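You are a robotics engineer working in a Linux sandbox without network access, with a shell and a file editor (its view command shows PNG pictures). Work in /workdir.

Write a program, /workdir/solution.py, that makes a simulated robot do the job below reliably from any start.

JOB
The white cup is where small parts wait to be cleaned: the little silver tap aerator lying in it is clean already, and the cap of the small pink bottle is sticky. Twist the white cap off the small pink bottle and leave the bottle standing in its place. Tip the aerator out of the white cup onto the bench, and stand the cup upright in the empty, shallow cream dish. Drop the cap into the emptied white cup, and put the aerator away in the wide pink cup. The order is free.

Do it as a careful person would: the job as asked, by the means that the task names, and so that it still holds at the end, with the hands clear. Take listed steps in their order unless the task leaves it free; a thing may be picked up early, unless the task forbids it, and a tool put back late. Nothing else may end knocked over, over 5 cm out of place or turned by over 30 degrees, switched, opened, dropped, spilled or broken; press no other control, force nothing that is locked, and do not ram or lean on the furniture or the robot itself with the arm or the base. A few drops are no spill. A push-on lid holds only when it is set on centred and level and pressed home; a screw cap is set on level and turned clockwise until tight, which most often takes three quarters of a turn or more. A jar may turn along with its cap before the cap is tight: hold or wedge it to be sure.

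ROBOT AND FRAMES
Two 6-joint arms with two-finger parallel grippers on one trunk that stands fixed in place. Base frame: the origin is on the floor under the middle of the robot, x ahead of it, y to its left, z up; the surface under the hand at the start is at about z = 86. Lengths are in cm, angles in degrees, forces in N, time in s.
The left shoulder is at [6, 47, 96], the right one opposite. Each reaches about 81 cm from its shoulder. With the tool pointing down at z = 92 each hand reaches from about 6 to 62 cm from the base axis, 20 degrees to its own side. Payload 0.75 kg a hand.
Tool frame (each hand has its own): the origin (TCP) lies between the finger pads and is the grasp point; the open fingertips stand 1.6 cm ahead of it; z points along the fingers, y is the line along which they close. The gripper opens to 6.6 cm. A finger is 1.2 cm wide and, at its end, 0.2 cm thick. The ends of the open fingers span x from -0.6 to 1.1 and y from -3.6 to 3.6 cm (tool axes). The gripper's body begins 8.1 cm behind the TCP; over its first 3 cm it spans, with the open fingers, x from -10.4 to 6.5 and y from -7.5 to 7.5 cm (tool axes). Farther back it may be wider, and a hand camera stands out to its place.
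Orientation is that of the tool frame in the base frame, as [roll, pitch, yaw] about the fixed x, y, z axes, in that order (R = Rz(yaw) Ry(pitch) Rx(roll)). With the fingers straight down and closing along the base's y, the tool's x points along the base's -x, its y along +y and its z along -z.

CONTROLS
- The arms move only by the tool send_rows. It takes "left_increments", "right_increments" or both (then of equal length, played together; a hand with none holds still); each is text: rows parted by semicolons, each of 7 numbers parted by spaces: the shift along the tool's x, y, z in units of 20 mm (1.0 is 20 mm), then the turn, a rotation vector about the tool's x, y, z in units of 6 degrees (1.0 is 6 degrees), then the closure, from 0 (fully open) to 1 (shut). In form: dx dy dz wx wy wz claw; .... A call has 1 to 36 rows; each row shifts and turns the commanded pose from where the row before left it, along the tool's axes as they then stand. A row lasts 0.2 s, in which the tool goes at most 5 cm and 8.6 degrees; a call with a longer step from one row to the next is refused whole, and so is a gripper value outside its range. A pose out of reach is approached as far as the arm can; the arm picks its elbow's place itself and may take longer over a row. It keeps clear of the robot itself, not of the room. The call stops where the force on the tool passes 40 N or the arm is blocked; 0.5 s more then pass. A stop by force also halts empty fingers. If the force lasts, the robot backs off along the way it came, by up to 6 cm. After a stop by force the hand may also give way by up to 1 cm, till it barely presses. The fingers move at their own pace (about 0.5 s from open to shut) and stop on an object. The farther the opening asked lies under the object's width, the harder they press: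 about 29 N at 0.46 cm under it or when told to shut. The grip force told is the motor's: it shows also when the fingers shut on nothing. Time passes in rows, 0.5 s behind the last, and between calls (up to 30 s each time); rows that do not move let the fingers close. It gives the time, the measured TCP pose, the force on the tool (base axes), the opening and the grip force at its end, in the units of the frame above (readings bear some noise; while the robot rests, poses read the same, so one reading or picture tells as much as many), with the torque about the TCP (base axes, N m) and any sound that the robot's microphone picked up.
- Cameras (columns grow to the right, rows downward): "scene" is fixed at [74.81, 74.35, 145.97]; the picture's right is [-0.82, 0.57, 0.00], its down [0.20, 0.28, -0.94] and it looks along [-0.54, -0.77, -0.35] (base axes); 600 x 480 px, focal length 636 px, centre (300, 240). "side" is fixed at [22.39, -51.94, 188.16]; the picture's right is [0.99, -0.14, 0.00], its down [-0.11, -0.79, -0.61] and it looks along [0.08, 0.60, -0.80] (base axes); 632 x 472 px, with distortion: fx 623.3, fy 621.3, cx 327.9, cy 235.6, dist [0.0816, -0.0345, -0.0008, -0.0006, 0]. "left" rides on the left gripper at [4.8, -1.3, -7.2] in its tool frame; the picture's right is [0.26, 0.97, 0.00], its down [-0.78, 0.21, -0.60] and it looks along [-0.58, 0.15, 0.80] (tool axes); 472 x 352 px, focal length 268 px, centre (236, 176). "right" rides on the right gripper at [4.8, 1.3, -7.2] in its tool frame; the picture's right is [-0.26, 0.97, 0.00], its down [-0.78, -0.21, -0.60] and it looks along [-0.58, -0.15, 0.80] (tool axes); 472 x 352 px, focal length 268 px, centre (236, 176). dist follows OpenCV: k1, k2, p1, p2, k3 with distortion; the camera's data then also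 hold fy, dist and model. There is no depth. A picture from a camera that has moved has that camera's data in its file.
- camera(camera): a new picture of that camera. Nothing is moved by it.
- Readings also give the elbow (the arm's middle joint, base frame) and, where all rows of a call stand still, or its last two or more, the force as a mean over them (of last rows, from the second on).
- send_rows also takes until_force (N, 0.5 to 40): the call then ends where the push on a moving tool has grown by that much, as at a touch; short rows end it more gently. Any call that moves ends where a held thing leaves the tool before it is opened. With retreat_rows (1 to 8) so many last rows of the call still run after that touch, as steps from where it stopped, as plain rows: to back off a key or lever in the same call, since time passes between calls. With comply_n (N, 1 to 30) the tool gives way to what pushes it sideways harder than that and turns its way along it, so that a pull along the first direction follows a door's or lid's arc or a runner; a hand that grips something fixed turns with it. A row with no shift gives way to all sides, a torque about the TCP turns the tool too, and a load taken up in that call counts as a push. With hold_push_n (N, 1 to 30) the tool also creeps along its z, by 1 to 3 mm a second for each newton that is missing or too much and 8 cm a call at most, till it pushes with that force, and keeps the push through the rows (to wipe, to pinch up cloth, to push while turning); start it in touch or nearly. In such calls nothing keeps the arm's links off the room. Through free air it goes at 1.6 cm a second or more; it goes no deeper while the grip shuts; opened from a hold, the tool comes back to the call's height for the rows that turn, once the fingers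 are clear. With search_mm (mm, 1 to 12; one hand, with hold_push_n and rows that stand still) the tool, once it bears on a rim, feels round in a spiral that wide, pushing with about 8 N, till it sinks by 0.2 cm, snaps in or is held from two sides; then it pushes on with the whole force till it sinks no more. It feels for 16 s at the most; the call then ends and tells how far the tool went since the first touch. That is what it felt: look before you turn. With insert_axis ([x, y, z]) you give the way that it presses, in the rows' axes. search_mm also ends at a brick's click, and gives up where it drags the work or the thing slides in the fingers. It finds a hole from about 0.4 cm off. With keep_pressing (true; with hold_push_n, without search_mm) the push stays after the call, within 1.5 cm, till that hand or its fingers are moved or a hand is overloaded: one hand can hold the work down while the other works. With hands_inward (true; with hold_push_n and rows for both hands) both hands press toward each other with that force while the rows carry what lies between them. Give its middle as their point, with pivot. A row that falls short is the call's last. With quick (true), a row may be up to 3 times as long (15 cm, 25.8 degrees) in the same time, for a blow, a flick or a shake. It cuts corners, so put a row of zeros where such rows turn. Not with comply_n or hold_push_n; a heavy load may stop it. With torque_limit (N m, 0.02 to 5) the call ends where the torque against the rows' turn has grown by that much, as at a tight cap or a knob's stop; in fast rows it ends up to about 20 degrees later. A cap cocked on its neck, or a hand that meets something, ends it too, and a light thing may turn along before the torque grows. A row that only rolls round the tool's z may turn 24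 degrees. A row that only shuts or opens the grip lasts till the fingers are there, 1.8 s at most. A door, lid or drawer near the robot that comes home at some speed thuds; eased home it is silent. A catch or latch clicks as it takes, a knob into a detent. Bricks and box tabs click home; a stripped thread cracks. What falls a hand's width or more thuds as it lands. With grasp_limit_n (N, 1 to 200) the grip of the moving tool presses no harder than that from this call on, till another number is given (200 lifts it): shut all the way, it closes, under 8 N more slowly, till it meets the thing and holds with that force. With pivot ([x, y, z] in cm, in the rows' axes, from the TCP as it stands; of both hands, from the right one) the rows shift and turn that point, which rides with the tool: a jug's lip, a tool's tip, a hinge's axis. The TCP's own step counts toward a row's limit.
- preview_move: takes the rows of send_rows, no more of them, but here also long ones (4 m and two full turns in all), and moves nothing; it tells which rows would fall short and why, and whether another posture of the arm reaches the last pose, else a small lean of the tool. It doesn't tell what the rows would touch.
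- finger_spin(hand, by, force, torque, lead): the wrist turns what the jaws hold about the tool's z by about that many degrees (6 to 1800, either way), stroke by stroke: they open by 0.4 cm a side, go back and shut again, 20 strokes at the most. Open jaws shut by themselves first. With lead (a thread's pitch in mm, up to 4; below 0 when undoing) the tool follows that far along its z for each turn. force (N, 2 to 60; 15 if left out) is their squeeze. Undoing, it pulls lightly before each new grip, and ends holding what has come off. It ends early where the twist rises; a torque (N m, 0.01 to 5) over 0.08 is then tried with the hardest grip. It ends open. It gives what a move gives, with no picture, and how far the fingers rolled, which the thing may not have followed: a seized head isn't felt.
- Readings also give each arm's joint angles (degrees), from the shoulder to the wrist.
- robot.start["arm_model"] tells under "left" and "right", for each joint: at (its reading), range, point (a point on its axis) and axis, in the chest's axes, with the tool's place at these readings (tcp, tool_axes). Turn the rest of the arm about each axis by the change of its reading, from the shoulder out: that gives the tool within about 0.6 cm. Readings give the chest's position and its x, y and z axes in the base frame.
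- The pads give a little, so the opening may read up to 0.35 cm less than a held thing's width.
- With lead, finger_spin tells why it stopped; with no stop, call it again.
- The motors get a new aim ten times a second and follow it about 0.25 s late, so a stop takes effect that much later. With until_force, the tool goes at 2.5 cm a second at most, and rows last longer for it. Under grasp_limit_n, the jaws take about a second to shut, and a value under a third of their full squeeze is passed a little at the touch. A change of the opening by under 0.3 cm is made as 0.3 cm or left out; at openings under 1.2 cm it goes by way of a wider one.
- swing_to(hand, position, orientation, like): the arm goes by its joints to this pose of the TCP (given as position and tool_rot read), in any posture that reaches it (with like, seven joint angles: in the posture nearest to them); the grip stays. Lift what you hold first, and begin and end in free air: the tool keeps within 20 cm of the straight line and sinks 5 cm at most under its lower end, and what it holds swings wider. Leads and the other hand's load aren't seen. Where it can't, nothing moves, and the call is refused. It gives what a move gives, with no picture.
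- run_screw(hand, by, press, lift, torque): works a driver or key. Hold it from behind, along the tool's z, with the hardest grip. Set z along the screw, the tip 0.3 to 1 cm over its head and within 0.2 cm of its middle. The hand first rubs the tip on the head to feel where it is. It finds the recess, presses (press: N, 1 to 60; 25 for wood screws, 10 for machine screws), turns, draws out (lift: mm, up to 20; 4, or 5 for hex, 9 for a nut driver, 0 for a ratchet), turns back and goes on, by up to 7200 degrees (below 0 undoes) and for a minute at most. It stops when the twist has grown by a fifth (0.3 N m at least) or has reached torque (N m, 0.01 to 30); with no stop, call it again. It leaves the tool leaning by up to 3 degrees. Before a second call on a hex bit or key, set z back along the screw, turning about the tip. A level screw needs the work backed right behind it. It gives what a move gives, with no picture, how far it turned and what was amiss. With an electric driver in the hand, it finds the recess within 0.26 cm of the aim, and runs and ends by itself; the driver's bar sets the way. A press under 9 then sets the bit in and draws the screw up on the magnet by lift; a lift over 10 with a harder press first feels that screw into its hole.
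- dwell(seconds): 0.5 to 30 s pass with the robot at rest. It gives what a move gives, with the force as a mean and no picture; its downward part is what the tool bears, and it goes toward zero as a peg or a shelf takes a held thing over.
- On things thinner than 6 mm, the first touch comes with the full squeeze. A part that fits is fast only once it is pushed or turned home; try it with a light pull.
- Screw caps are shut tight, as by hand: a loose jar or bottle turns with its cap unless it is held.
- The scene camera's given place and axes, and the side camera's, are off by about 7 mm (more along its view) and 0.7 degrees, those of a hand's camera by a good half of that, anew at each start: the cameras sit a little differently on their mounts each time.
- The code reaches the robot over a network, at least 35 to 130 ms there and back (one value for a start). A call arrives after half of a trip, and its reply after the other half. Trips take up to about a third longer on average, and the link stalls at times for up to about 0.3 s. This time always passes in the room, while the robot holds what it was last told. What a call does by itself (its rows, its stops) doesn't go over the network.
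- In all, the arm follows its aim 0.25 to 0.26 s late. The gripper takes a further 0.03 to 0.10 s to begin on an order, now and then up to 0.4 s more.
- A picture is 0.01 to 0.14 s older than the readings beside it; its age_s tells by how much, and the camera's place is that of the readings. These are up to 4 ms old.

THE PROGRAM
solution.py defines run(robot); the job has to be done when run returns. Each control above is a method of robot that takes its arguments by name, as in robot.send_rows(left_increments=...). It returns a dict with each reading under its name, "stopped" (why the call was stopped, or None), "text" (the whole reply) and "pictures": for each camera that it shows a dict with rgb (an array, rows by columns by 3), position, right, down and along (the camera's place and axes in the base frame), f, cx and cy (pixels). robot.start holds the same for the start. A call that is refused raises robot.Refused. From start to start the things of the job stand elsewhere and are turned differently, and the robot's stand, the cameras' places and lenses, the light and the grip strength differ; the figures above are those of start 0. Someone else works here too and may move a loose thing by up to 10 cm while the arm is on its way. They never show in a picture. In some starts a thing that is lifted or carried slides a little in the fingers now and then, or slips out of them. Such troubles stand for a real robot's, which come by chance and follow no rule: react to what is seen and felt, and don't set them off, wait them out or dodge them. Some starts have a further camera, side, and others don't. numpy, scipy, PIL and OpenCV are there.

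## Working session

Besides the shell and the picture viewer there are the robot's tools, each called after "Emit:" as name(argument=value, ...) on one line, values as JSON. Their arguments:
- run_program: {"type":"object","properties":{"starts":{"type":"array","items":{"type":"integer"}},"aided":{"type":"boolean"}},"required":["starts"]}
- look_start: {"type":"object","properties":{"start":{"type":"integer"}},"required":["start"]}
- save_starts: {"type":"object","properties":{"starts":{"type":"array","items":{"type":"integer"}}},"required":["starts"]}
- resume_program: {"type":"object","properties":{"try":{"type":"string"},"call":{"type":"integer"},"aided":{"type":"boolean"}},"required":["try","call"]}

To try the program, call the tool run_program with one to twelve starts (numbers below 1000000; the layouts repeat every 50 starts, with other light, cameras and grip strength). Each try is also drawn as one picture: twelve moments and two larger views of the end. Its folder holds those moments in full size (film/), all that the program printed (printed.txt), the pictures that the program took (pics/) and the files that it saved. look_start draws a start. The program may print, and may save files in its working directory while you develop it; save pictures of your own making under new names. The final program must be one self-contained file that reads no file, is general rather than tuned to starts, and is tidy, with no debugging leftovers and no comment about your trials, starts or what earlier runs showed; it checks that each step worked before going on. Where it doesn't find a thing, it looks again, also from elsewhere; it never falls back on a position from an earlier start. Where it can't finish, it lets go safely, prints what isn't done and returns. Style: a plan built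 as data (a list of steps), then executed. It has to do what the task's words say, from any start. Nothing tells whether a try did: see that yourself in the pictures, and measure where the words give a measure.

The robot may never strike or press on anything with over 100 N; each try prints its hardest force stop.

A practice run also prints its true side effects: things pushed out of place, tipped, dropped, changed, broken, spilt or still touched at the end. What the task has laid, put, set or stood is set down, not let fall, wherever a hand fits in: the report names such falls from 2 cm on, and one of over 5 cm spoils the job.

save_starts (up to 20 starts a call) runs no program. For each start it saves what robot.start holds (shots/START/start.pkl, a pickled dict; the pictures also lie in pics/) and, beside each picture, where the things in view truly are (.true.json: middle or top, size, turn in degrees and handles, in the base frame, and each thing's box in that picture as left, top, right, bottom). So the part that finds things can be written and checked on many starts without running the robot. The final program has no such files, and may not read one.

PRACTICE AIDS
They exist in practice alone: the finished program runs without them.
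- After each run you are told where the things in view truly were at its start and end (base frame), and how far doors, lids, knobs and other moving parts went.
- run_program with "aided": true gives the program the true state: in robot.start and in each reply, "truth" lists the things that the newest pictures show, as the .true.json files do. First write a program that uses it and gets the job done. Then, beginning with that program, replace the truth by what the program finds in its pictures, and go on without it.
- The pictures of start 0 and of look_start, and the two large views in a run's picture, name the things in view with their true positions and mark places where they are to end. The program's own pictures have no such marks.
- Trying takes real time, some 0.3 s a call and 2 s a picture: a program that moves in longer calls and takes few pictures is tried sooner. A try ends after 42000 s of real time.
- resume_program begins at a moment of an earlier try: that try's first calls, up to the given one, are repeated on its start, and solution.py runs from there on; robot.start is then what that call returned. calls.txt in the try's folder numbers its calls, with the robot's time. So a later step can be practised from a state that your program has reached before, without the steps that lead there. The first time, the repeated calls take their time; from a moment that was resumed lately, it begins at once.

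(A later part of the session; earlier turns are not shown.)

```bash
cd /workdir/dev; cat src/a_head.py src/b_arm.py
```

```text
"""Uncap the pink bottle, empty the white cup, and put cap, cup and aerator where they belong.

The robot first photographs the bench with both hands.  The bench's veining ties the pictures
together, which calibrates the arms and shows where things stand and where there is room.  Then
the steps of PLAN are worked through; each looks before it acts and is checked afterwards.

Units are cm, degrees, N and s; places are in the base frame.
"""
import contextlib
import copy
import itertools
from collections import namedtuple

import cv2
import numpy as np
from scipy import ndimage, sparse
from scipy.optimize import least_squares
from scipy.spatial import cKDTree
from scipy.spatial.transform import Rotation

BENCH = 86.0
UP = np.array([0.0, 0.0, 1.0])
OPEN = 6.6
FLOOR = 0.4          # the thickness of the cups' and the dish's floors


class Trouble(Exception):
    """Something did not go as intended; the step may be tried again."""


class Refusal(Trouble):
    """The robot refused a call, and nothing has moved."""


# ----------------------------------------------------------------------------- geometry

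Pose = namedtuple("Pose", "p R")


def rot(vector):
    """Rotation matrices from rotation vectors."""
    vector = np.array(vector, float)
    flat = Rotation.from_rotvec(vector.reshape(-1, 3), degrees=True).as_matrix()
    return flat.reshape(vector.shape + (3,))


def rotvec(matrix):
    flat = Rotation.from_matrix(np.reshape(matrix, (-1, 3, 3))).as_rotvec(degrees=True)
    return flat.reshape(np.shape(matrix)[:-1])


def spin(axis, angle):
    """Rotation matrices about the x, y or z axis (0, 1, 2)."""
    c, s = np.cos(np.radians(angle)), np.sin(np.radians(angle))
    i, j = (axis + 1) % 3, (axis + 2) % 3
    R = np.zeros(np.shape(angle) + (3, 3))
    R[..., axis, axis], R[..., i, i], R[..., j, j], R[..., i, j], R[..., j, i] = 1, c, c, -s, s
    return R


def inverse(R):
    return np.swapaxes(R, -1, -2)


def norm(v):
    return np.linalg.norm(v, axis=-1)


def unit(v):
    return v / (norm(v)[..., None] + 1e-12)


def bearing(v):
    return np.degrees(np.arctan2(v[..., 1], v[..., 0]))


def wrapped(angle):
    return (angle + 180) % 360 - 180


def facing(heading, dip, roll=0):
    """Tool axes: fingers along a heading and dipping below the level, camera underneath."""
    return spin(2, heading) @ spin(1, 90 + np.asarray(dip)) @ spin(2, roll)


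def is_upright(pose):
    return abs(pose.R[2, 2]) > 0.7


def raised(pose, height):
    return Pose(pose.p + UP * height, pose.R)


def moved(pose, offset):
    """The pose shifted along its own axes."""
    return Pose(pose.p + pose.R @ np.array(offset, float), pose.R)


def holding(point, R, part):
    """The tool pose with the given axes that has a part of the tool at a point."""
    return Pose(point - R @ np.array(part, float), R)


def carried(pose, points):
    """Points given in the pose's axes, in the base frame; poses may be stacked."""
    return pose.p[..., None, :] + points @ inverse(pose.R)


def joined(a, b):
    """The pose b, given in the axes of a, in the base frame."""
    return Pose(a.p + (a.R @ b.p[..., None])[..., 0], a.R @ b.R)


def reverse(pose):
    return Pose(-pose.p @ pose.R, pose.R.T)


def pick(poses, index):
    return Pose(poses.p[index], poses.R[index])


def chained(*parts):
    return Pose(*map(np.concatenate, zip(*parts)))


def line(poses, step=1.0, turn=3.0):
    """Closely spaced poses along the straight legs between the given ones."""
    places, axes = [poses[0].p[None]], [poses[0].R[None]]
    for a, b in zip(poses, poses[1:]):
        w = rotvec(a.R.T @ b.R)
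        count = int(max(norm(b.p - a.p) / step, norm(w) / turn)) + 1
        t = np.linspace(0, 1, count + 1)[1:, None]
        places.append(a.p + t * (b.p - a.p))
        axes.append(a.R @ rot(t * w))
    return Pose(np.concatenate(places), np.concatenate(axes))


def lattice(*axes):
    """Every combination of the given values, one to a row."""
    return np.stack(np.meshgrid(*axes, indexing="ij"), -1).reshape(-1, len(axes)).astype(float)


def sample(image, uv):
    """Bilinear look-up at pixel coordinates of any shape."""
    flat = uv.reshape(-1, 2).astype(np.float32) - 0.5
    padded = np.pad(flat, ((0, -len(flat) % 1024), (0, 0))).reshape(-1, 1024, 2)
    values = cv2.remap(image, padded, None, cv2.INTER_LINEAR, borderMode=cv2.BORDER_REPLICATE)
    return values.reshape((-1,) + image.shape[2:])[:len(flat)].reshape(uv.shape[:-1] + image.shape[2:])


# ----------------------------------------------------------------------------- the arms

JOINTS = [0, 1, 3, 4, 5, 6]                                   # of the seven that are read
FRICTION = np.array([0.09, 0.50, 0.33, 0.17, 0.20, 0.12])     # degrees that a joint trails by
FRICTION_PER_NM = np.array([0, 0.09, 0, 0, 0, 0])
SAG_PER_NM = np.array([0, 0.16, 0.12, 0.2, 0.2, 0])
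STRAIGHT = 10.0      # a wrist bent less than this is hard to steer
STRETCHED = 42.0     # with an elbow bent less than this, the joints' friction reads as a large force

# Balls (x, y, z, radius) in the tool frame; a finger's y counts from half the gap.
FINGER = np.concatenate([np.linspace([*a, 0.1], [*b, 0.1], 7)
                         for edge in [((0, 0.1, 1.5), (-1.4, 0.3, -2.5), (-3.0, 0.6, -7)),
                                      ((0.8, 0.1, 1.5), (1.8, 0.3, -2.5), (2.9, 0.6, -7)),
                                      ((0, 0.3, 1.5), (-1.2, 2.1, -2.5), (-2.6, 3.6, -7)),
                                      ((0.8, 0.3, 1.5), (1.6, 2.1, -2.5), (2.5, 3.6, -7))]
                         for a, b in zip(edge, edge[1:])])
HAND = np.concatenate([lattice([-1.5, 0, 1.5], np.linspace(-6.4, 6.4, 9), [-8.5], [1.2]),     # rail
                       lattice([3.5, 5.3], [-1.4, 1.4], [-8], [1.2]),                         # camera
                       lattice([-4.4, -6.4, -8.4], [-1.2, 1.2], [-12.4], [1.2]),              # spare camera
                       lattice([-8.6, -10.2], [-1.2, 1.2], [-11], [1.2]),
                       lattice([0], [0], [-12.5, -15, -17.5, -20], [3.4])])                   # wrist


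def hand_balls(gap):
    finger = FINGER + [0, gap / 2, 0, 0]
    return np.concatenate([finger, finger * [1, -1, 1, 1], HAND])


class Link:
    """The robot, keeping its latest readings."""

    def __init__(self, robot):
        self.robot, self.start, self.reading = robot, robot.start, robot.start

    def __getattr__(self, control):
        def call(**arguments):
            try:
                reply = getattr(self.robot, control)(**arguments)
            except self.robot.Refused as refusal:
                raise Refusal(f"{control} was refused: {refusal}") from None
            if "left_position" in reply:
                self.reading = reply
            return reply
        return call


class Arm:
    """Kinematics and motion of one arm.  Poses are true ones: calibration is applied inside."""

    def __init__(self, robot, name):
        self.robot, self.name = robot, name
        model = robot.start["arm_model"][name]
        chest = np.array(robot.start["chest position"], float)
        point, at = np.array(model["point"])[JOINTS] + chest, np.array(model["at"])[JOINTS]
        upper, fore = point[2] - point[1], point[4] - point[2]
        self.shoulder = point[1]
        self.lengths = norm(np.array([upper, fore, np.array(model["tcp"]) + chest - point[4]]))
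        self.sense = np.sign(model["axis"][0][2])
        self.rise = bearing(np.array([upper, fore])[:, ::2]) + [at[1], at[1] + at[2]]
        self.limits = np.array(model["range"])[JOINTS].T
        self.error = np.zeros(9)          # six joint offsets and the shift of the arm's foot
        self.mount = None                 # the camera's pose in the tool frame
        self.home = self.q
        self.gap = OPEN                   # the opening that is asked for
        self.held = None                  # what the fingers hold
        self.grip = None                  # its pose in the tool frame
        self.restart()

    # --- kinematics

    def chain(self, q):
        """Nominal elbow, wrist and tool pose at joint angles q (may be stacked)."""
        waist = spin(2, self.sense * q[..., 0])
        upper = waist @ spin(1, q[..., 1] - self.rise[0])
        fore = waist @ spin(1, q[..., 1] + q[..., 2] - self.rise[1])
        R = (fore @ spin(0, self.sense * q[..., 3]) @ spin(1, q[..., 4] + 90)
             @ spin(2, self.sense * q[..., 5]))
        elbow = self.shoulder + self.lengths[0] * upper[..., 0]
        wrist = elbow + self.lengths[1] * fore[..., 0]
        return elbow, wrist, Pose(wrist + self.lengths[2] * R[..., 2], R)

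    def forward(self, q, error=None):
        """The true tool pose at the joint readings q."""
        error = self.error if error is None else error
        pose = self.chain(q + error[:6])[2]
        return Pose(pose.p + error[6:], pose.R)

    def solve(self, pose, flipped):
        """Joint readings that give the true poses, with the wrist bent up (flipped) or down."""
        upper, fore, hand = self.lengths
        d = pose.p - self.error[6:] - hand * pose.R[..., 2] - self.shoulder
        far = np.clip(norm(d), 1, upper + fore)
        flat = np.hypot(d[..., 0], d[..., 1])
        e1 = np.arctan2(d[..., 2], flat) + np.arccos(
            np.clip((upper ** 2 + far ** 2 - fore ** 2) / (2 * upper * far), -1, 1))
        e2 = np.degrees(np.arctan2(d[..., 2] - upper * np.sin(e1), flat - upper * np.cos(e1)))
        M = inverse(spin(2, bearing(d)) @ spin(1, -e2)) @ pose.R @ spin(1, -90)
        s = -1 if flipped else 1
        q1 = self.rise[0] - np.degrees(e1)
        q = [self.sense * bearing(d), q1, self.rise[1] - e2 - q1,
             self.sense * np.degrees(np.arctan2(s * M[..., 1, 0], -s * M[..., 2, 0])),
             s * np.degrees(np.arccos(np.clip(M[..., 0, 0], -1, 1))),
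             self.sense * np.degrees(np.arctan2(s * M[..., 0, 1], s * M[..., 0, 2]))]
        return np.stack(q, -1) - self.error[:6]

    def is_flipped(self, q):
        return q[4] + self.error[4] < 0

    def bend(self, q):
        return q[..., 2] + self.rise[0] - self.rise[1]

    def ease(self, q):
        """Degrees by which a posture keeps off limits, a stretched or folded arm and a straight wrist."""
        bend = self.bend(q)
        inside = np.minimum(q - self.limits[0], self.limits[1] - q).min(-1)
        return np.min([inside - 3, 0.7 * (bend - 16), 148 - bend, np.abs(q[..., 4]) - STRAIGHT], 0)

    def follow(self, poses, flipped):
        """The joint path through closely spaced poses, or None if the arm can't take it."""
        path = self.solve(poses, flipped)
        smooth = len(path) < 2 or np.abs(np.diff(path, axis=0)).max() < 14
        return path if smooth and self.ease(path).min() > 0 else None

    def body(self, q, gap):
        """The arm and its load as balls: their true centres in each posture, and their radii."""
        elbow, wrist, tool = self.chain(q + self.error[:6])
        load = carried(self.grip, self.held.surface()) if self.held else np.zeros((0, 3))
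        balls = np.concatenate([np.pad(load, ((0, 0), (0, 1))), hand_balls(gap)])
        t = np.linspace(0.1, 1, 10)[:, None]
        links = [a[..., None, :] * (1 - t) + b[..., None, :] * t
                 for a, b in ((wrist, elbow), (elbow, self.shoulder))]
        centres = np.concatenate([carried(tool, balls[:, :3])] + links, -2) + self.error[6:]
        return centres, np.concatenate([balls[:, 3], np.full(20, 3.4)])

    def weight(self, q):
        """Rough torque of gravity about each joint."""
        elbow, wrist, tool = self.chain(q)
        across = spin(2, self.sense * q[..., 0])[..., 1]
        along = unit(wrist - elbow)
        bend_axis = (tool.R @ spin(2, -self.sense * q[..., 5]))[..., 1]
        weights = [(0.5 * (self.shoulder + elbow), 0.078), (0.6 * elbow + 0.4 * wrist, 0.098),
                   (wrist + 8 * tool.R[..., 2], 0.078)]

        def about(point, axis, first):
            return sum((np.cross(c - point, -w * UP) * axis).sum(-1) for c, w in weights[first:])

        none = np.zeros(q.shape[:-1])
        return np.stack([none, about(self.shoulder, across, 0), about(elbow, across, 1),
                         about(wrist, self.sense * along, 2), about(wrist, bend_axis, 2), none], -1)

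    def friction(self, q):
        return FRICTION + FRICTION_PER_NM * np.abs(self.weight(q))

    # --- readings

    @property
    def reading(self):
        return self.robot.reading

    @property
    def q(self):
        return np.array(self.reading[self.name + "_joint angles"], float)[JOINTS]

    @property
    def read_pose(self):
        angles = self.reading[self.name + "_tool_rot"]
        return Pose(np.array(self.reading[self.name + "_position"], float),
                    Rotation.from_euler("xyz", angles, degrees=True).as_matrix())

    @property
    def rounding(self):
        """What the position reading knows beyond the coarser joint readings."""
        return self.read_pose.p - self.chain(self.q)[2].p

    @property
    def pose(self):
        pose = self.forward(self.q)
        return Pose(pose.p + self.rounding, pose.R)

    @property
    def target(self):
        return self.forward(self.aim)

    @property
    def width(self):
        return self.reading[self.name + "_finger_gap"]

    # --- motion

    def restart(self):
        """Take up the command from the readings, as after a stop."""
        self.command = self.read_pose
        self.aim = self.q
        self.way = np.zeros(6)
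        self.trim = np.zeros(6)

    def rest(self, seconds=0.5):
        self.robot.dwell(seconds=seconds)

    def row(self, start, end):
        numbers = [*(start.R.T @ (end.p - start.p) / 2), *(rotvec(start.R.T @ end.R) / 6),
                   1 - self.gap / OPEN]
        return " ".join("%.4f" % n for n in numbers)

    def commands(self, path):
        """Poses to command for a joint path, leading each joint by its friction and sag."""
        ways = []
        for step in np.diff(np.vstack([self.aim, path]), axis=0):
            self.way = np.clip(self.way + step / 0.12, -1, 1)
            ways.append(self.way)
        self.aim = path[-1]
        lead = np.array(ways) * self.friction(path) - SAG_PER_NM * self.weight(path)
        return self.chain(path + lead + self.trim)[2]

    def check(self, reply):
        if reply["stopped"]:
            self.restart()
            raise Trouble(f"the {self.name} arm was stopped: {reply['stopped']}")

    def send(self, rows, **options):
        self.check(self.robot.send_rows(**{self.name + "_increments": "; ".join(rows)}, **options))

    def play(self, path, speed):
        """Send the rows for a joint path at the given tool speed."""
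        path = np.vstack([self.aim, path])
        tool = self.chain(path)[2]
        turn = norm(rotvec(inverse(tool.R[:-1]) @ tool.R[1:]))
        effort = np.max([norm(np.diff(tool.p, axis=0)) / (0.2 * speed), turn / min(6, speed),
                         np.abs(np.diff(path, axis=0)).max(1) / 7], 0)
        clock = np.concatenate([[0], np.cumsum(effort + 1e-6)])
        ticks = np.linspace(0, clock[-1], int(clock[-1]) + 2)[1:]
        poses = self.commands(np.stack([np.interp(ticks, clock, q) for q in path.T], -1))
        poses = line([self.command] + [Pose(*pose) for pose in zip(*poses)], 4.5, 8.2)
        poses = [Pose(*pose) for pose in zip(*poses)]
        rows = [self.row(a, b) for a, b in zip(poses, poses[1:])]
        for part in np.array_split(rows, (len(rows) + 35) // 36):
            self.send(part)
        self.command = poses[-1]

    def swing(self, q):
        """Go to a nearby posture by the joints alone, which also passes a straight wrist."""
        before = self.aim
        pose = pick(self.commands(q[None]), 0)
        try:
            reply = self.robot.swing_to(
                hand=self.name, position=pose.p.tolist(), like=np.insert(q, 2, 0).tolist(),
                orientation=Rotation.from_matrix(pose.R).as_euler("xyz", degrees=True).tolist())
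        except Refusal:
            self.aim = before
            raise
        self.command = pose
        self.check(reply)

    def run(self, path, speed=12.0):
        """Run through a joint path to its end."""
        straight = np.flatnonzero(np.abs(path[:, 4]) < STRAIGHT)
        if len(straight) and straight[-1] + 1 < len(path):
            if straight[0]:
                self.play(path[:straight[0]], speed)
            path = path[straight[-1] + 1:]
            self.swing(path[0])
        self.play(path, speed)
        if norm(self.target.p - self.pose.p) > 2.5:
            self.restart()
            raise Trouble(f"the {self.name} arm did not get where it was sent")
        if self.held and self.width < self.held.least_width:
            raise Trouble(f"the {self.name} hand has lost the {self.held.name}")

    def travel(self, path):
        """Cross free air.  The closing swing sets the command outright, for rows only add to it and drift."""
        if not self.held and self.gap < OPEN:
            raise Trouble(f"the {self.name} hand has not let go")
        self.run(path, 10 if self.held else 18)
        self.trim *= 0.5
        with contextlib.suppress(Refusal):
            self.swing(path[-1])

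    def trace(self, poses, speed=4.0):
        """Move through closely spaced poses."""
        self.run(self.solve(poses, self.is_flipped(self.aim)), speed)

    def straight(self, goal, speed=4.0):
        self.trace(line([self.target, goal]), speed)

    def settle(self, within=0.15):
        """Work off what is left between the tool and its aim."""
        goal = self.aim
        for _ in range(6):
            if norm(self.forward(goal).p - self.pose.p) < within:
                break
            miss = np.clip(goal - self.q, -1, 1) * (np.abs(goal - self.q) > 0.1)
            turning = miss * self.way < 0                  # such a joint is led timidly, lest it overshoot
            change = np.where(turning, -0.15 * np.sign(miss) * self.friction(goal), 0.7 * miss)
            self.trim = np.clip(self.trim + change, -1.5, 1.5)
            self.way = np.where(miss, np.sign(miss), self.way)
            self.run(goal[None])
            self.rest()
        self.relax()

    def relax(self):
        """Stop leading the joints, which would else creep on."""
        self.way = np.zeros(6)
        self.run(self.aim[None])

    def set_gap(self, gap, **options):
        """Open or shut the fingers where the hand is; returns the opening that they came to."""
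        self.gap = gap
        self.send([self.row(self.command, self.command)], **options)
        return self.width
```

```bash
cd /workdir/dev; cat src/c_view.py src/d_calib.py src/e_things.py
```

```text
# ----------------------------------------------------------------------------- pictures

AREA = ((16.0, 76.0), (-64.0, 56.0))       # the stretch of bench that the robot concerns itself with

# Corners of a finger's outline as its hand's camera sees it: tool x, y beyond half the gap, z.
FINGER_OUTLINE = np.array([[1.36, 1.17, -0.83], [0.90, 0.05, 1.60],
                           [-0.09, 0.01, 1.49], [-1.38, 0.36, -2.11]])


def camera_pose(picture):
    axes = np.stack([picture["right"], picture["down"], picture["along"]], 1)
    return Pose(np.array(picture["position"], float), rot(rotvec(axes)))


class View:
    """A picture with the pose of the camera that took it."""

    def __init__(self, picture, pose, arm=None):
        self.rgb, self.pose, self.arm = picture["rgb"], pose, arm
        self.focal = float(picture["f"])
        self.centre = np.array([picture["cx"], picture["cy"]], float)
        self.size = np.array(self.rgb.shape[1::-1])
        self.edges = {}
        if picture.get("dist") is not None:
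            given = np.array([[self.focal, 0, self.centre[0]],
                              [0, picture.get("fy", self.focal), self.centre[1]], [0, 0, 1]])
            square = given.copy()
            square[1, 1] = self.focal
            self.rgb = cv2.undistort(self.rgb, given, np.array(picture["dist"]), None, square)
        if arm:
            self.q, self.rounding, self.width = arm.q, arm.rounding, arm.width

    def project(self, points):
        """Pixel coordinates of points, and whether they fall inside the picture."""
        c = (points - self.pose.p) @ self.pose.R
        uv = self.centre + self.focal * c[..., :2] / np.maximum(c[..., 2:], 0.3)
        return uv, (c[..., 2] > 0.3) & (uv > 2).all(-1) & (uv < self.size - 2).all(-1)

    def rays(self, uv):
        """Directions, in the camera's axes, through pixel coordinates."""
        return np.concatenate([(uv - self.centre) / self.focal, np.ones(uv.shape[:-1] + (1,))], -1)


def fit_mount(arm, pictures):
    """The hand camera's true pose in the tool frame, from the outline of the open fingers."""
    tool, camera = arm.read_pose, camera_pose(pictures[-1])
    given = Pose(tool.R.T @ (camera.p - tool.p), tool.R.T @ camera.R)
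    view = View(pictures[-1], given)
    light = np.sqrt(np.max([p["rgb"].mean(-1) for p in pictures], 0)).astype(np.float32)
    spots = np.concatenate([np.linspace(0, 0.95, 14), np.linspace(1.2, 1.8, 5), np.linspace(2.05, 2.99, 18)])

    def outline(x):
        view.pose = Pose(given.p + x[:3], rot(x[3:]) @ given.R)
        pixels, normals = [], []
        for side in (1, -1):
            corners = (FINGER_OUTLINE + [0, arm.width / 2, 0]) * [1, side, 1]
            uv, ahead = (view.project(np.stack([np.interp(s, range(4), c) for c in corners.T], -1))[0]
                         for s in (spots, spots + 0.005))
            pixels.append(uv)
            normals.append(side * unit(ahead - uv)[:, ::-1] * [-1, 1])
        return np.concatenate(pixels), np.concatenate(normals)

    def contrast(x):
        uv, normal = outline(x)
        return np.clip(sample(light, uv + 3 * normal) - sample(light, uv - 3 * normal), -2, 4).sum()

    across = np.arange(-1.1, 1.11, 0.12)
    x = max(lattice(across, across, np.arange(-1, 1.1, 0.33), [0], [0], [0]), key=contrast)
    for reach in (8, 5, 3):
        uv, normal = outline(x)
        steps = np.arange(-reach, reach + 0.01, 0.25)
        profile = sample(light, uv[:, None] + normal[:, None] * steps[:, None])
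        slope = ndimage.gaussian_filter1d(profile, 3, axis=1, order=1)
        edge, clear = uv + normal * steps[slope.argmax(1), None], slope.max(1) > 0.2

        def misfit(x):
            return np.concatenate([((outline(x)[0] - edge) * normal).sum(1) * clear, x[:3], 1.5 * x[3:]])

        x = least_squares(misfit, x, loss="soft_l1", f_scale=0.5).x
    return Pose(given.p + x[:3], rot(x[3:]) @ given.R)


# ----------------------------------------------------------------------------- calibration

ARM_SPREAD = np.array([1.2, 0.6, 1.0, 3.0, 1.5, 3.0, 0.6, 0.4, 0.3])    # of Arm.error
PLAY = np.array([0.05, 0.05, 0.05, 0.15, 0.15, 0.15])    # of a hand camera about its arm's model
FIXED_SPREAD = np.array([1.0, 1.0, 1.0, 0.7, 0.7, 0.7])  # of a fixed camera about its given pose

Marks = namedtuple("Marks", "places rays looks")


def bench_marks(view):
    """Distinct spots of the bench's veining in a view: where they lie and what they look like."""
    xs, ys = (np.arange(low, high, 0.1, dtype=np.float32) for low, high in AREA)
    points = np.stack(np.broadcast_arrays(xs[:, None], ys, np.float32(BENCH)), -1)
    uv, seen = view.project(points)
    seen &= unit(view.pose.p - points)[..., 2] > 0.25
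    top = cv2.GaussianBlur(sample(view.rgb, uv).astype(np.float32), (0, 0), 1) + 4
    seen &= top.mean(-1) > 50
    if seen.sum() < 2000:
        return None
    tint = np.log(top[..., ::2] / top[..., 1:2])
    plain = (seen & (norm(tint - np.median(tint[seen], 0)) < 0.25)).astype(np.float32)
    light = np.log(top[..., 1] + top[..., 2])
    mean = cv2.GaussianBlur(light * plain, (0, 0), 5) / (cv2.GaussianBlur(plain, (0, 0), 5) + 1e-6)
    veins = np.clip(128 + 900 * (light - mean) * plain, 0, 255).astype(np.uint8)
    corners = cv2.goodFeaturesToTrack(veins, 600, 0.01, 5, blockSize=7,
                                      mask=cv2.erode(plain.astype(np.uint8), np.ones((9, 9))))
    if corners is None or len(corners) < 15:
        return None
    keys, looks = cv2.SIFT_create().compute(veins, [cv2.KeyPoint(float(u), float(v), 6, 0)
                                                    for u, v in corners[:, 0]])
    column, row = np.array([key.pt for key in keys]).round().astype(int).T
    return Marks(points[row, column, :2], view.rays(uv[row, column]), looks)


def shared_marks(a, b, slack):
    """Index pairs of the marks that two views share."""
    unlike = (a.looks ** 2).sum(1)[:, None] + (b.looks ** 2).sum(1) - 2 * a.looks @ b.looks.T
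    unlike[norm(a.places[:, None] - b.places) > slack] = np.inf
    i, j = np.arange(len(unlike)), unlike.argmin(1)
    mutual = (unlike.argmin(0)[j] == i) & (unlike[i, j] < 300 ** 2)
    i, j = i[mutual], j[mutual]
    if len(i) < 14:
        return None
    agree = cv2.findHomography(a.places[i], b.places[j], cv2.RANSAC, 0.2)[1]
    if agree is None or agree.sum() < 14:
        return None
    keep = np.flatnonzero(agree)
    keep = keep[::1 + len(keep) // 40]
    return i[keep], j[keep]


def difference(a, b):
    return np.concatenate([a.p - b.p, rotvec(a.R @ inverse(b.R))], -1)


def nudged(pose, change):
    return Pose(pose.p + change[..., :3], rot(change[..., 3:]) @ pose.R)


def on_bench(pose, rays):
    """Where rays meet the bench, and how far along them that is."""
    d = (pose.R @ rays[..., None])[..., 0]
    depth = (BENCH - pose.p[..., 2]) / d[..., 2]
    return pose.p[..., :2] + d[..., :2] * depth[..., None], depth


class Calibration:
    """Finds the cameras' true poses and the arms' errors from the marks that pictures share."""

    def __init__(self, arms):
        self.arms = arms
        self.views, self.links = [], []

    @staticmethod
    def expected(view, error=None):
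        """Where a view's camera should be, going by the robot's own account."""
        if not view.arm:
            return view.given
        tool, mount = view.arm.forward(view.q, error), view.arm.mount
        return Pose(tool.p + view.rounding + tool.R @ mount.p, tool.R @ mount.R)

    def add(self, view, partners, slack):
        """Tie a view to earlier ones; tells whether any shared enough marks with it."""
        view.marks = bench_marks(view)
        links = []
        for other in partners if view.marks else []:
            pairs = other.marks and shared_marks(view.marks, other.marks, slack)
            if pairs:
                ends = np.tile([len(self.views), self.views.index(other)], (len(pairs[0]), 1))
                links.append((ends, np.stack([view.marks.rays[pairs[0]], other.marks.rays[pairs[1]]], 1)))
        self.views.append(view)
        self.links += links
        return bool(links)

    def solve(self, tolerances):
        """Gauss-Newton rounds, each ignoring links that are off by much more than so many pixels."""
        ends, rays = (np.concatenate(part) for part in zip(*self.links))
        count = 6 * len(self.views)
        focal = np.array([view.focal for view in self.views])[ends]
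        for tolerance in tolerances:
            poses = Pose(*map(np.array, zip(*(view.pose for view in self.views))))

            def hits(change):
                pose = nudged(poses, change)
                return on_bench(Pose(pose.p[ends], pose.R[ends]), rays)

            spots, depth = hits(np.zeros(6))
            scale = 1 / norm(depth / focal)
            miss = (spots[:, 0] - spots[:, 1]) * scale[:, None]
            weight = 0.7 / np.sqrt(1 + (norm(miss) / tolerance) ** 2)
            slopes = []
            for change in 1e-4 * np.eye(6):
                there, deep = hits(change)
                shrink = (miss[:, None] * (depth * (deep - depth) * (scale[:, None] / focal) ** 2)[..., None])
                slopes.append(((there - spots) * scale[:, None, None] * [[1], [-1]] - shrink) / 1e-4)
            slopes = np.stack(slopes, -1) * weight[:, None, None, None]
            rows, columns = np.broadcast_arrays(np.arange(2 * len(ends)).reshape(-1, 1, 2, 1),
                                                6 * ends[:, :, None, None] + np.arange(6))
            J = sparse.csr_matrix((slopes.ravel(), (rows.ravel(), columns.ravel())),
                                  (2 * len(ends), count + 9 * len(self.arms)))
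            A, b = self.priors()
            step = -np.linalg.solve((J.T @ J).toarray() + A.T @ A,
                                    J.T @ (miss * weight[:, None]).ravel() + A.T @ b)
            for view, change in zip(self.views, step[:count].reshape(-1, 6)):
                view.pose = nudged(view.pose, change)
            for arm, change in zip(self.arms, step[count:].reshape(-1, 9)):
                arm.error = arm.error + change
        good = norm(miss) < 1.5
        self.spots = spots[good, 0]
        self.support = np.bincount(ends[good].ravel(), minlength=len(self.views))

    def priors(self):
        """Linearised ties of each view to its expected pose, and of the arms' errors to zero."""
        count = 6 * len(self.views)
        A = np.eye(count + 9 * len(self.arms))
        b, spread = [], []
        for k, view in enumerate(self.views):
            expected = self.expected(view)
            b.append(difference(view.pose, expected))
            spread.append(PLAY if view.arm else FIXED_SPREAD)
            if view.arm:
                first = count + 9 * self.arms.index(view.arm)
                for i, change in enumerate(1e-3 * np.eye(9)):
                    A[6 * k:6 * k + 6, first + i] = difference(
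                        expected, self.expected(view, view.arm.error + change)) / 1e-3
        spread = np.concatenate(spread + [ARM_SPREAD] * len(self.arms))
        return A / spread[:, None], np.concatenate(b + [arm.error for arm in self.arms]) / spread


# ----------------------------------------------------------------------------- the things

def circle(radius, height, count=48):
    return spin(2, np.arange(count) * 360 / count)[..., 0] * radius + UP * height


def oblong(half_x, half_y, height):
    """A rectangle with rounded corners."""
    around = circle(1, 0, 64)
    power = 9
    return around * [half_x, half_y, 0] / (np.abs(around) ** power).sum(1)[:, None] ** (1 / power) + UP * height


def tangents(loop):
    return unit(np.roll(loop, -1, 0) - np.roll(loop, 1, 0))


class Kind:
    """A round thing, by its outer radius at some heights.  Its own frame lies in its foot."""

    def __init__(self, name, profile, wall=0.0, small=False):
        self.name, self.wall, self.small = name, wall, small
        self.radii, self.heights = np.array(profile, float).T
        self.radius, self.height = self.radii.max(), self.heights[-1]
        self.least_width = min(2 * self.radii.min(), self.height) - 0.5       # that fingers read on it

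    def middle(self, pose):
        return pose.p + pose.R[:, 2] * self.height / 2

    def resting(self, spot, R):
        """Its pose with the given axes, standing or lying on a spot."""
        height = self.height / 2 if abs(R[2, 2]) > 0.7 else self.radii.mean()
        return Pose(spot + height * UP - R[:, 2] * self.height / 2, R)

    def stances(self, spot, turn):
        """The poses that it may have on a spot."""
        lying = [spin(2, heading) @ spin(1, 90) for heading in range(0, 180, 15)]
        return [self.resting(spot, R) for R in [np.eye(3)] + lying * self.small]

    def surface(self):
        """Points all over the outside."""
        z = np.linspace(0, self.height, 2 + int(self.height / 2))
        return np.concatenate([circle(r, h, 12) for r, h in zip(np.interp(z, self.heights, self.radii), z)])

    def bodies(self):
        """Convex parts that together hide what it hides, each as points on it."""
        return self.surface()[None]

    def distance(self, points):
        """How far points, in the thing's own frame, are from it."""
        z = points[..., 2]
        out = norm(points[..., :2]) - np.interp(z, self.heights, self.radii)
        if self.wall:
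            out = np.minimum(np.maximum(out, -out - self.wall), np.maximum(out, z - FLOOR))
        beyond = np.maximum(z - self.height, -z)
        return np.hypot(np.maximum(out, 0), np.maximum(beyond, 0)) + np.minimum(np.maximum(out, beyond), 0)

    def outline(self, eye):
        """Points on the edges that an eye sees, and the edges' directions there."""
        points, directions = [], []
        for end, outward in ((0, -1), (-1, 1)):
            rim = circle(self.radii[end], self.heights[end], 20)
            face_on = outward * (eye[2] - self.heights[end]) > 0
            seen = face_on | (((eye - rim) * rim)[:, :2].sum(1) > 0)
            points.append(rim[seen])
            directions.append(tangents(rim)[seen])
            if face_on and self.wall and (end or self.small):
                points.append(circle(self.radii[end] - self.wall, self.heights[end], 20)[::2])
                directions.append(tangents(rim)[::2])
        if norm(eye[:2]) > 0.3 * norm(eye) + self.radius:
            z = np.linspace(0, self.height, 4 if self.small else 8)[1:-1, None]
            for side in (1, -1):
                out = spin(2, bearing(eye) + side * np.degrees(np.arccos(self.radius / norm(eye[:2]))))[:, 0]
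                points.append(out * np.interp(z, self.heights, self.radii) + z * UP)
                directions.append(np.tile(UP, (len(z), 1)))
        return np.concatenate(points), np.concatenate(directions)


class Dish(Kind):
    HALF = np.array([7.0, 5.0])

    def stances(self, spot, turn):
        return [Pose(spot, spin(2, turn + more)) for more in (-4, -2, 0, 2, 4)]

    def covers(self, pose, points, margin=0.0):
        """Whether points lie over it, by a margin."""
        return (np.abs((points - pose.p) @ pose.R)[..., :2] < self.HALF - margin).all(-1)

    def surface(self):
        return np.concatenate([oblong(*self.HALF, z)[::2] for z in (0, self.height)])

    def bodies(self):
        wall = np.stack([oblong(*(self.HALF - inset), z) for inset in (0, 0.5) for z in (0, self.height)], 1)
        return np.concatenate([wall, np.roll(wall, 1, 0)], 1)

    def distance(self, points):
        """Only its wall counts; its floor is as good as the bench."""
        out = np.abs(points[..., :2]) - self.HALF
        wall = np.maximum(norm(np.maximum(out, 0)), -out.max(-1) - 0.7)
        return np.hypot(wall, np.maximum(points[..., 2] - self.height, 0))

    def outline(self, eye):
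        rims = [oblong(*(self.HALF - inset), self.height) for inset in (0, self.wall)]
        return np.concatenate(rims), np.concatenate([tangents(rim) for rim in rims])


WHITE_CUP = Kind("white cup", [(2.6, 0), (3.0, 7.0)], wall=0.28)
PINK_CUP = Kind("pink cup", [(3.35, 0), (4.0, 6.0)], wall=0.28)
BOTTLE = Kind("bottle", [(1.45, 0), (1.45, 6.2), (1.1, 6.9), (1.1, 8.4)])
CAP = Kind("cap", [(1.1, 0), (1.1, 1.5)], small=True)
AERATOR = Kind("aerator", [(1.18, 0), (1.18, 1.4)], wall=0.28, small=True)
DISH = Dish("dish", [(8.2, 0), (8.2, 1.6)], wall=0.28)


# ----------------------------------------------------------------------------- finding things in pictures

def ramp(value, low, high):
    return np.clip((value - low) / (high - low), 0, 1)


def bench_colour(views):
    """The log colour of the bench as one camera renders it."""
    spots = lattice(np.arange(28, 52, 1.5), np.arange(-45, 45, 1.5), [BENCH])
    colours = np.concatenate([sample(view.rgb, uv)[seen] for view in views
                              for uv, seen in [view.project(spots)]])
    colours = colours[colours.mean(1) > 60]
    return np.log(np.median(colours, 0) + 8) if len(colours) > 30 else None


def shades(view, blur, bench=0):
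    """A view's log brightness, and its red and blue tints."""
    logs = np.log(cv2.GaussianBlur(view.rgb.astype(np.float32), (0, 0), blur) + 8) - np.float32(bench)
    red, green, blue = np.moveaxis(logs, -1, 0)
    return green, red - green, blue - green


def develop(view, bench, stances):
    """Work out from a view's colours, set against the bench's, what each pixel may show."""
    light, red, blue = shades(view, 0.7, bench)
    ridge = cv2.morphologyEx(light + red / 3, cv2.MORPH_TOPHAT, np.ones((7, 7)))
    light, red, blue = shades(view, 1.3, bench)
    lit = ramp(light, -1.5, -1.1)
    warm = np.clip(0.8 * red - 0.6 * blue, 0, 0.1)            # shadows and veins lean this way
    cues = {"ridge": ramp(ridge, 0.02, 0.25),
            "pink": ramp(red, 0.1, 0.2) * ramp(blue, 0, 0.06) * ramp(red - blue, -0.08, 0) * lit,
            "white": ramp(blue - red, 0.03, 0.09) * ramp(np.hypot(red + 0.06, blue - 0.06), 0.12, 0.07) * lit,
            "cream": ramp(-red, 0.015, 0.035) * ramp(np.hypot(red + 0.04, blue), 0.05, 0.025) * lit,
            "foreign": np.maximum(ramp(np.hypot(red - 0.8 * warm, blue + 0.6 * warm), 0.03, 0.05), 1 - lit)}
    cues["foreign"] = cv2.dilate(cues["foreign"], np.ones((5, 5)))
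    view.cues = {name: (255 * cue).astype(np.uint8) for name, cue in cues.items()}
    view.free = uncovered(view, stances)
    return view


def blot_out(mask, view, bodies):
    """Clear the pixels that convex bodies cover; each is given by points on it."""
    ahead = ((bodies - view.pose.p) @ view.pose.R[:, 2]).min(-1) > 1
    for uv in view.project(bodies[ahead])[0].astype(np.int32):
        cv2.fillConvexPoly(mask, cv2.convexHull(uv), 0)


def uncovered(view, stances):
    """The pixels of a view that the robot and its loads don't hide.  A stance is (arm, posture, gap)."""
    free = cv2.erode(255 * view.rgb.any(-1).astype(np.uint8), np.ones((7, 7)))
    for arm, q, gap in stances:
        if arm.held:
            blot_out(free, view, carried(joined(arm.forward(q), arm.grip), arm.held.surface())[None])
        if arm is view.arm:
            for side in (1, -1):
                corners = (FINGER_OUTLINE + [0, gap / 2, 0]) * [1, side, 1]
                c, a, b, d = view.project(carried(joined(view.pose, reverse(arm.mount)), corners))[0]
                shape = np.array([a + 700 * unit(c - a), a, b, b + 700 * unit(d - b)]).astype(np.int32)
                cv2.fillPoly(free, [shape], 0)
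                cv2.polylines(free, [shape], True, 0, 7)
        else:
            centres, radii = arm.body(q, gap)
            depth = (centres - view.pose.p) @ view.pose.R[:, 2]
            for uv, radius, far in zip(view.project(centres)[0], radii, depth):
                if far > 4:
                    cv2.circle(free, tuple(map(int, uv)), int((radius + 0.5) * view.focal / far), 0, -1)
    return free


def look_up(view, cue, points):
    """A cue's strength at points, and whether the view has a free sight of them."""
    uv, seen = view.project(points)
    seen &= sample(view.free, uv) > 250
    return sample(view.cues[cue], uv) / 255 * seen, seen


def rings(height, *signs):
    return [(cue, circle(radius, height), weight) for cue, radius, weight in signs]


# What gives a large thing away: a cue that is there ("no": isn't), the level points where, and a weight.
SIGNS = {
    WHITE_CUP: rings(7.0, ("ridge", 2.88, 0.9), ("no ridge", 2.3, 0.3), ("no ridge", 3.5, 0.3), ("white", 2.5, 0.4)),
    PINK_CUP: rings(6.0, ("ridge", 3.88, 0.5), ("no ridge", 3.3, 0.25), ("no ridge", 4.5, 0.25),
                    ("pink", 3.5, 0.5), ("pink", 2.0, 0.3), ("no pink", 4.8, 0.3)),
    BOTTLE: (rings(6.2, ("pink", 1.1, 0.9), ("no pink", 2.3, 0.8))
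             + rings(4.5, ("pink", 1.0, 0.4), ("no pink", 2.6, 0.4))
             + rings(8.4, ("white", 0.6, 0.3), ("no pink", 0.9, 0.3))),
    DISH: [("ridge", oblong(6.86, 4.86, 1.6), 0.7), ("no ridge", oblong(7.6, 5.6, 1.6), 0.4),
           ("cream", oblong(5.8, 3.8, 1.6), 0.5), ("cream", oblong(3.0, 1.5, 1.6), 0.2),
           ("no cream", oblong(8.5, 6.5, 1.6), 0.3)],
}


def sign_scores(views, kind, ground, step):
    """How well the views show a large thing's signs over a grid of spots, and at which turn of it."""
    signs = SIGNS[kind]
    border = int(max(norm(points[:, :2]).max() for _, points, _ in signs) / step) + 2
    xs, ys = (ground[0, 0, k] + step * np.arange(-border, ground.shape[k] + border) for k in (0, 1))
    ground = lattice(xs, ys, ground[0, 0, 2:]).reshape(len(xs), len(ys), 3)
    layers = {}
    for cue, z in {(cue.removeprefix("no "), points[0, 2]) for cue, points, _ in signs}:
        total, seen = np.zeros((2,) + ground.shape[:2], np.float32)
        for view in views:
            strength, free = look_up(view, cue, ground + z * UP)
            steep = ramp(unit(view.pose.p - ground)[..., 2], 0.2, 0.45)
            total += strength * steep
            seen += free * steep
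        layers[cue, z] = total / np.maximum(seen, 1)
        layers["no " + cue, z] = (seen - total) / np.maximum(seen, 1) - 1
    full = sum(weight for cue, _, weight in signs if not cue.startswith("no "))
    turns = np.arange(0, 180 if kind is DISH else 1, 4)
    scores = np.zeros((len(turns),) + ground.shape[:2], np.float32)
    for (k, turn), (cue, points, weight) in itertools.product(enumerate(turns), signs):
        kernel = np.zeros((2 * border + 1,) * 2, np.float32)
        cells = np.round(points @ spin(2, turn).T / step).astype(int) + border
        np.add.at(kernel, (cells[:, 0], cells[:, 1]), weight / full / len(points))
        scores[k] += cv2.filter2D(layers[cue, points[0, 2]], -1, kernel)
    scores = scores[:, border:-border, border:-border]
    return scores.max(0), turns[scores.argmax(0)]


def specks(view, scale):
    """In a rescaled view: how much crisper or bluer a disc of five pixels' radius is than the ring around it.

    Shadows are too soft to count.  A second layer tells how much of disc and ring is in sight."""
    rgb, free = (cv2.resize(image, None, fx=scale, fy=scale, interpolation=cv2.INTER_AREA)
                 for image in (view.rgb, view.free))
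    free = (free > 200).astype(np.float32)
    logs = np.log(cv2.GaussianBlur(rgb.astype(np.float32), (0, 0), 0.5) + 8)
    smooth = cv2.GaussianBlur(logs[..., 1] * free, (0, 0), 1.3) / (cv2.GaussianBlur(free, (0, 0), 1.3) + 1e-4)
    red, _, blue = np.moveaxis(logs - np.log(cv2.medianBlur(rgb, 23) + np.float32(8)), -1, 0)
    odd = ramp(np.abs(logs[..., 1] - smooth) + 0.7 * np.clip(blue - red, 0, 0.12), 0.025, 0.1) * free
    far = np.hypot(*np.mgrid[-11:12, -11:12])
    (disc, disc_seen), (ring, ring_seen) = (
        [cv2.filter2D(image, -1, zone / zone.sum(), borderType=cv2.BORDER_CONSTANT) for image in (odd, free)]
        for zone in (far < 5.2, (far > 8) & (far < 11)))
    weight = ramp(disc_seen, 0.4, 0.8) * ramp(ring_seen, 0.15, 0.5)
    return np.dstack([(disc / (disc_seen + 0.02) - ring / (ring_seen + 0.02)) * weight, weight])


def speck_scores(views, kind, ground):
    """How much something of a small thing's size stands out from the bench over a grid of spots."""
    total = np.zeros(ground.shape[:-1] + (2,))
    for view in views:
        uv, seen = view.project(ground + UP)
        seen &= unit(view.pose.p - ground)[..., 2] > 0.2
        scales = 5 / 1.3 ** np.round(np.emath.logn(1.3, kind.radius * view.focal / norm(ground - view.pose.p)))
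        for scale in np.unique(scales[seen]):
            here = seen & (scales == scale)
            total[here] += sample(specks(view, scale), uv[here] * scale)
    return total[..., 0] / (total[..., 1] + 0.7), np.zeros(ground.shape[:-1])


def candidates(views, kind, area, floor, allowed, count, step=0.2):
    """The likeliest spots for a thing within an area, each as (spot, turn, strength)."""
    xs, ys = (np.arange(low, high, step) for low, high in area)
    ground = lattice(xs, ys, [floor]).reshape(len(xs), len(ys), 3)
    scores, turns = speck_scores(views, kind, ground) if kind.small else sign_scores(views, kind, ground, step)
    scores = np.where(allowed(ground), scores, -np.inf)
    peaks = sorted(map(tuple, np.argwhere((scores == ndimage.maximum_filter(scores, 13)) & (scores > 0.03))),
                   key=lambda cell: -scores[cell])
    return [(ground[cell], turns[cell], scores[cell]) for cell in peaks[:count]]


def edges(view, point):
    """A view's edges at the scale of what is near a point: direction as a doubled angle, and where it sees."""
    blur = round(max(0.8, 0.1 * view.focal / norm(point - view.pose.p)), 1)
    if blur not in view.edges:
        slopes = [weight * (cv2.Sobel(shade, -1, 1, 0) + 1j * cv2.Sobel(shade, -1, 0, 1)) * 0.31 * np.hypot(blur, 0.8)
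                  for shade, weight in zip(shades(view, blur), (1, 2, 2))]
        strength = np.sqrt(sum(np.abs(slope) ** 2 for slope in slopes)) + 1e-6
        turn = sum(slope ** 2 for slope in slopes) / strength / (strength + 0.12)
        view.edges[blur] = (np.dstack([turn.real, turn.imag, np.ones_like(strength)])
                            * (view.free[..., None] / 255)).astype(np.float32)
    return view.edges[blur]


def fit(views, kind, poses, reach):
    """Of some poses, shifted level within reach, the one whose outline the views show best, and how well."""
    def best_shift(pose, step, reach):
        span = np.arange(-reach, reach + 0.01, step)
        shifts = lattice(span, span, [0])
        total, count = np.zeros((2, len(shifts)))
        for view in views:
            points, directions = kind.outline((view.pose.p - pose.p) @ pose.R)
            here, ahead = (view.project(carried(pose, points + way * directions))[0] for way in (0, 0.05))
            turn = -(unit(ahead - here) @ [1, 1j]) ** 2
            uv, inside = view.project(carried(pose, points) + shifts[:, None])
            found = sample(edges(view, poses[0].p), uv) * inside[..., None] / len(points)
            total += found[..., 0] @ turn.real + found[..., 1] @ turn.imag
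            count += found[..., 2].sum(1)
        scores = total / (count + 0.25)
        return Pose(pose.p + shifts[scores.argmax()], pose.R), scores.max()

    pose, _ = max((best_shift(pose, 0.15, reach) for pose in poses), key=lambda found: found[1])
    return best_shift(pose, 0.04, 0.12)


def around(point, reach):
    return [(c - reach, c + reach) for c in point[:2]]
```

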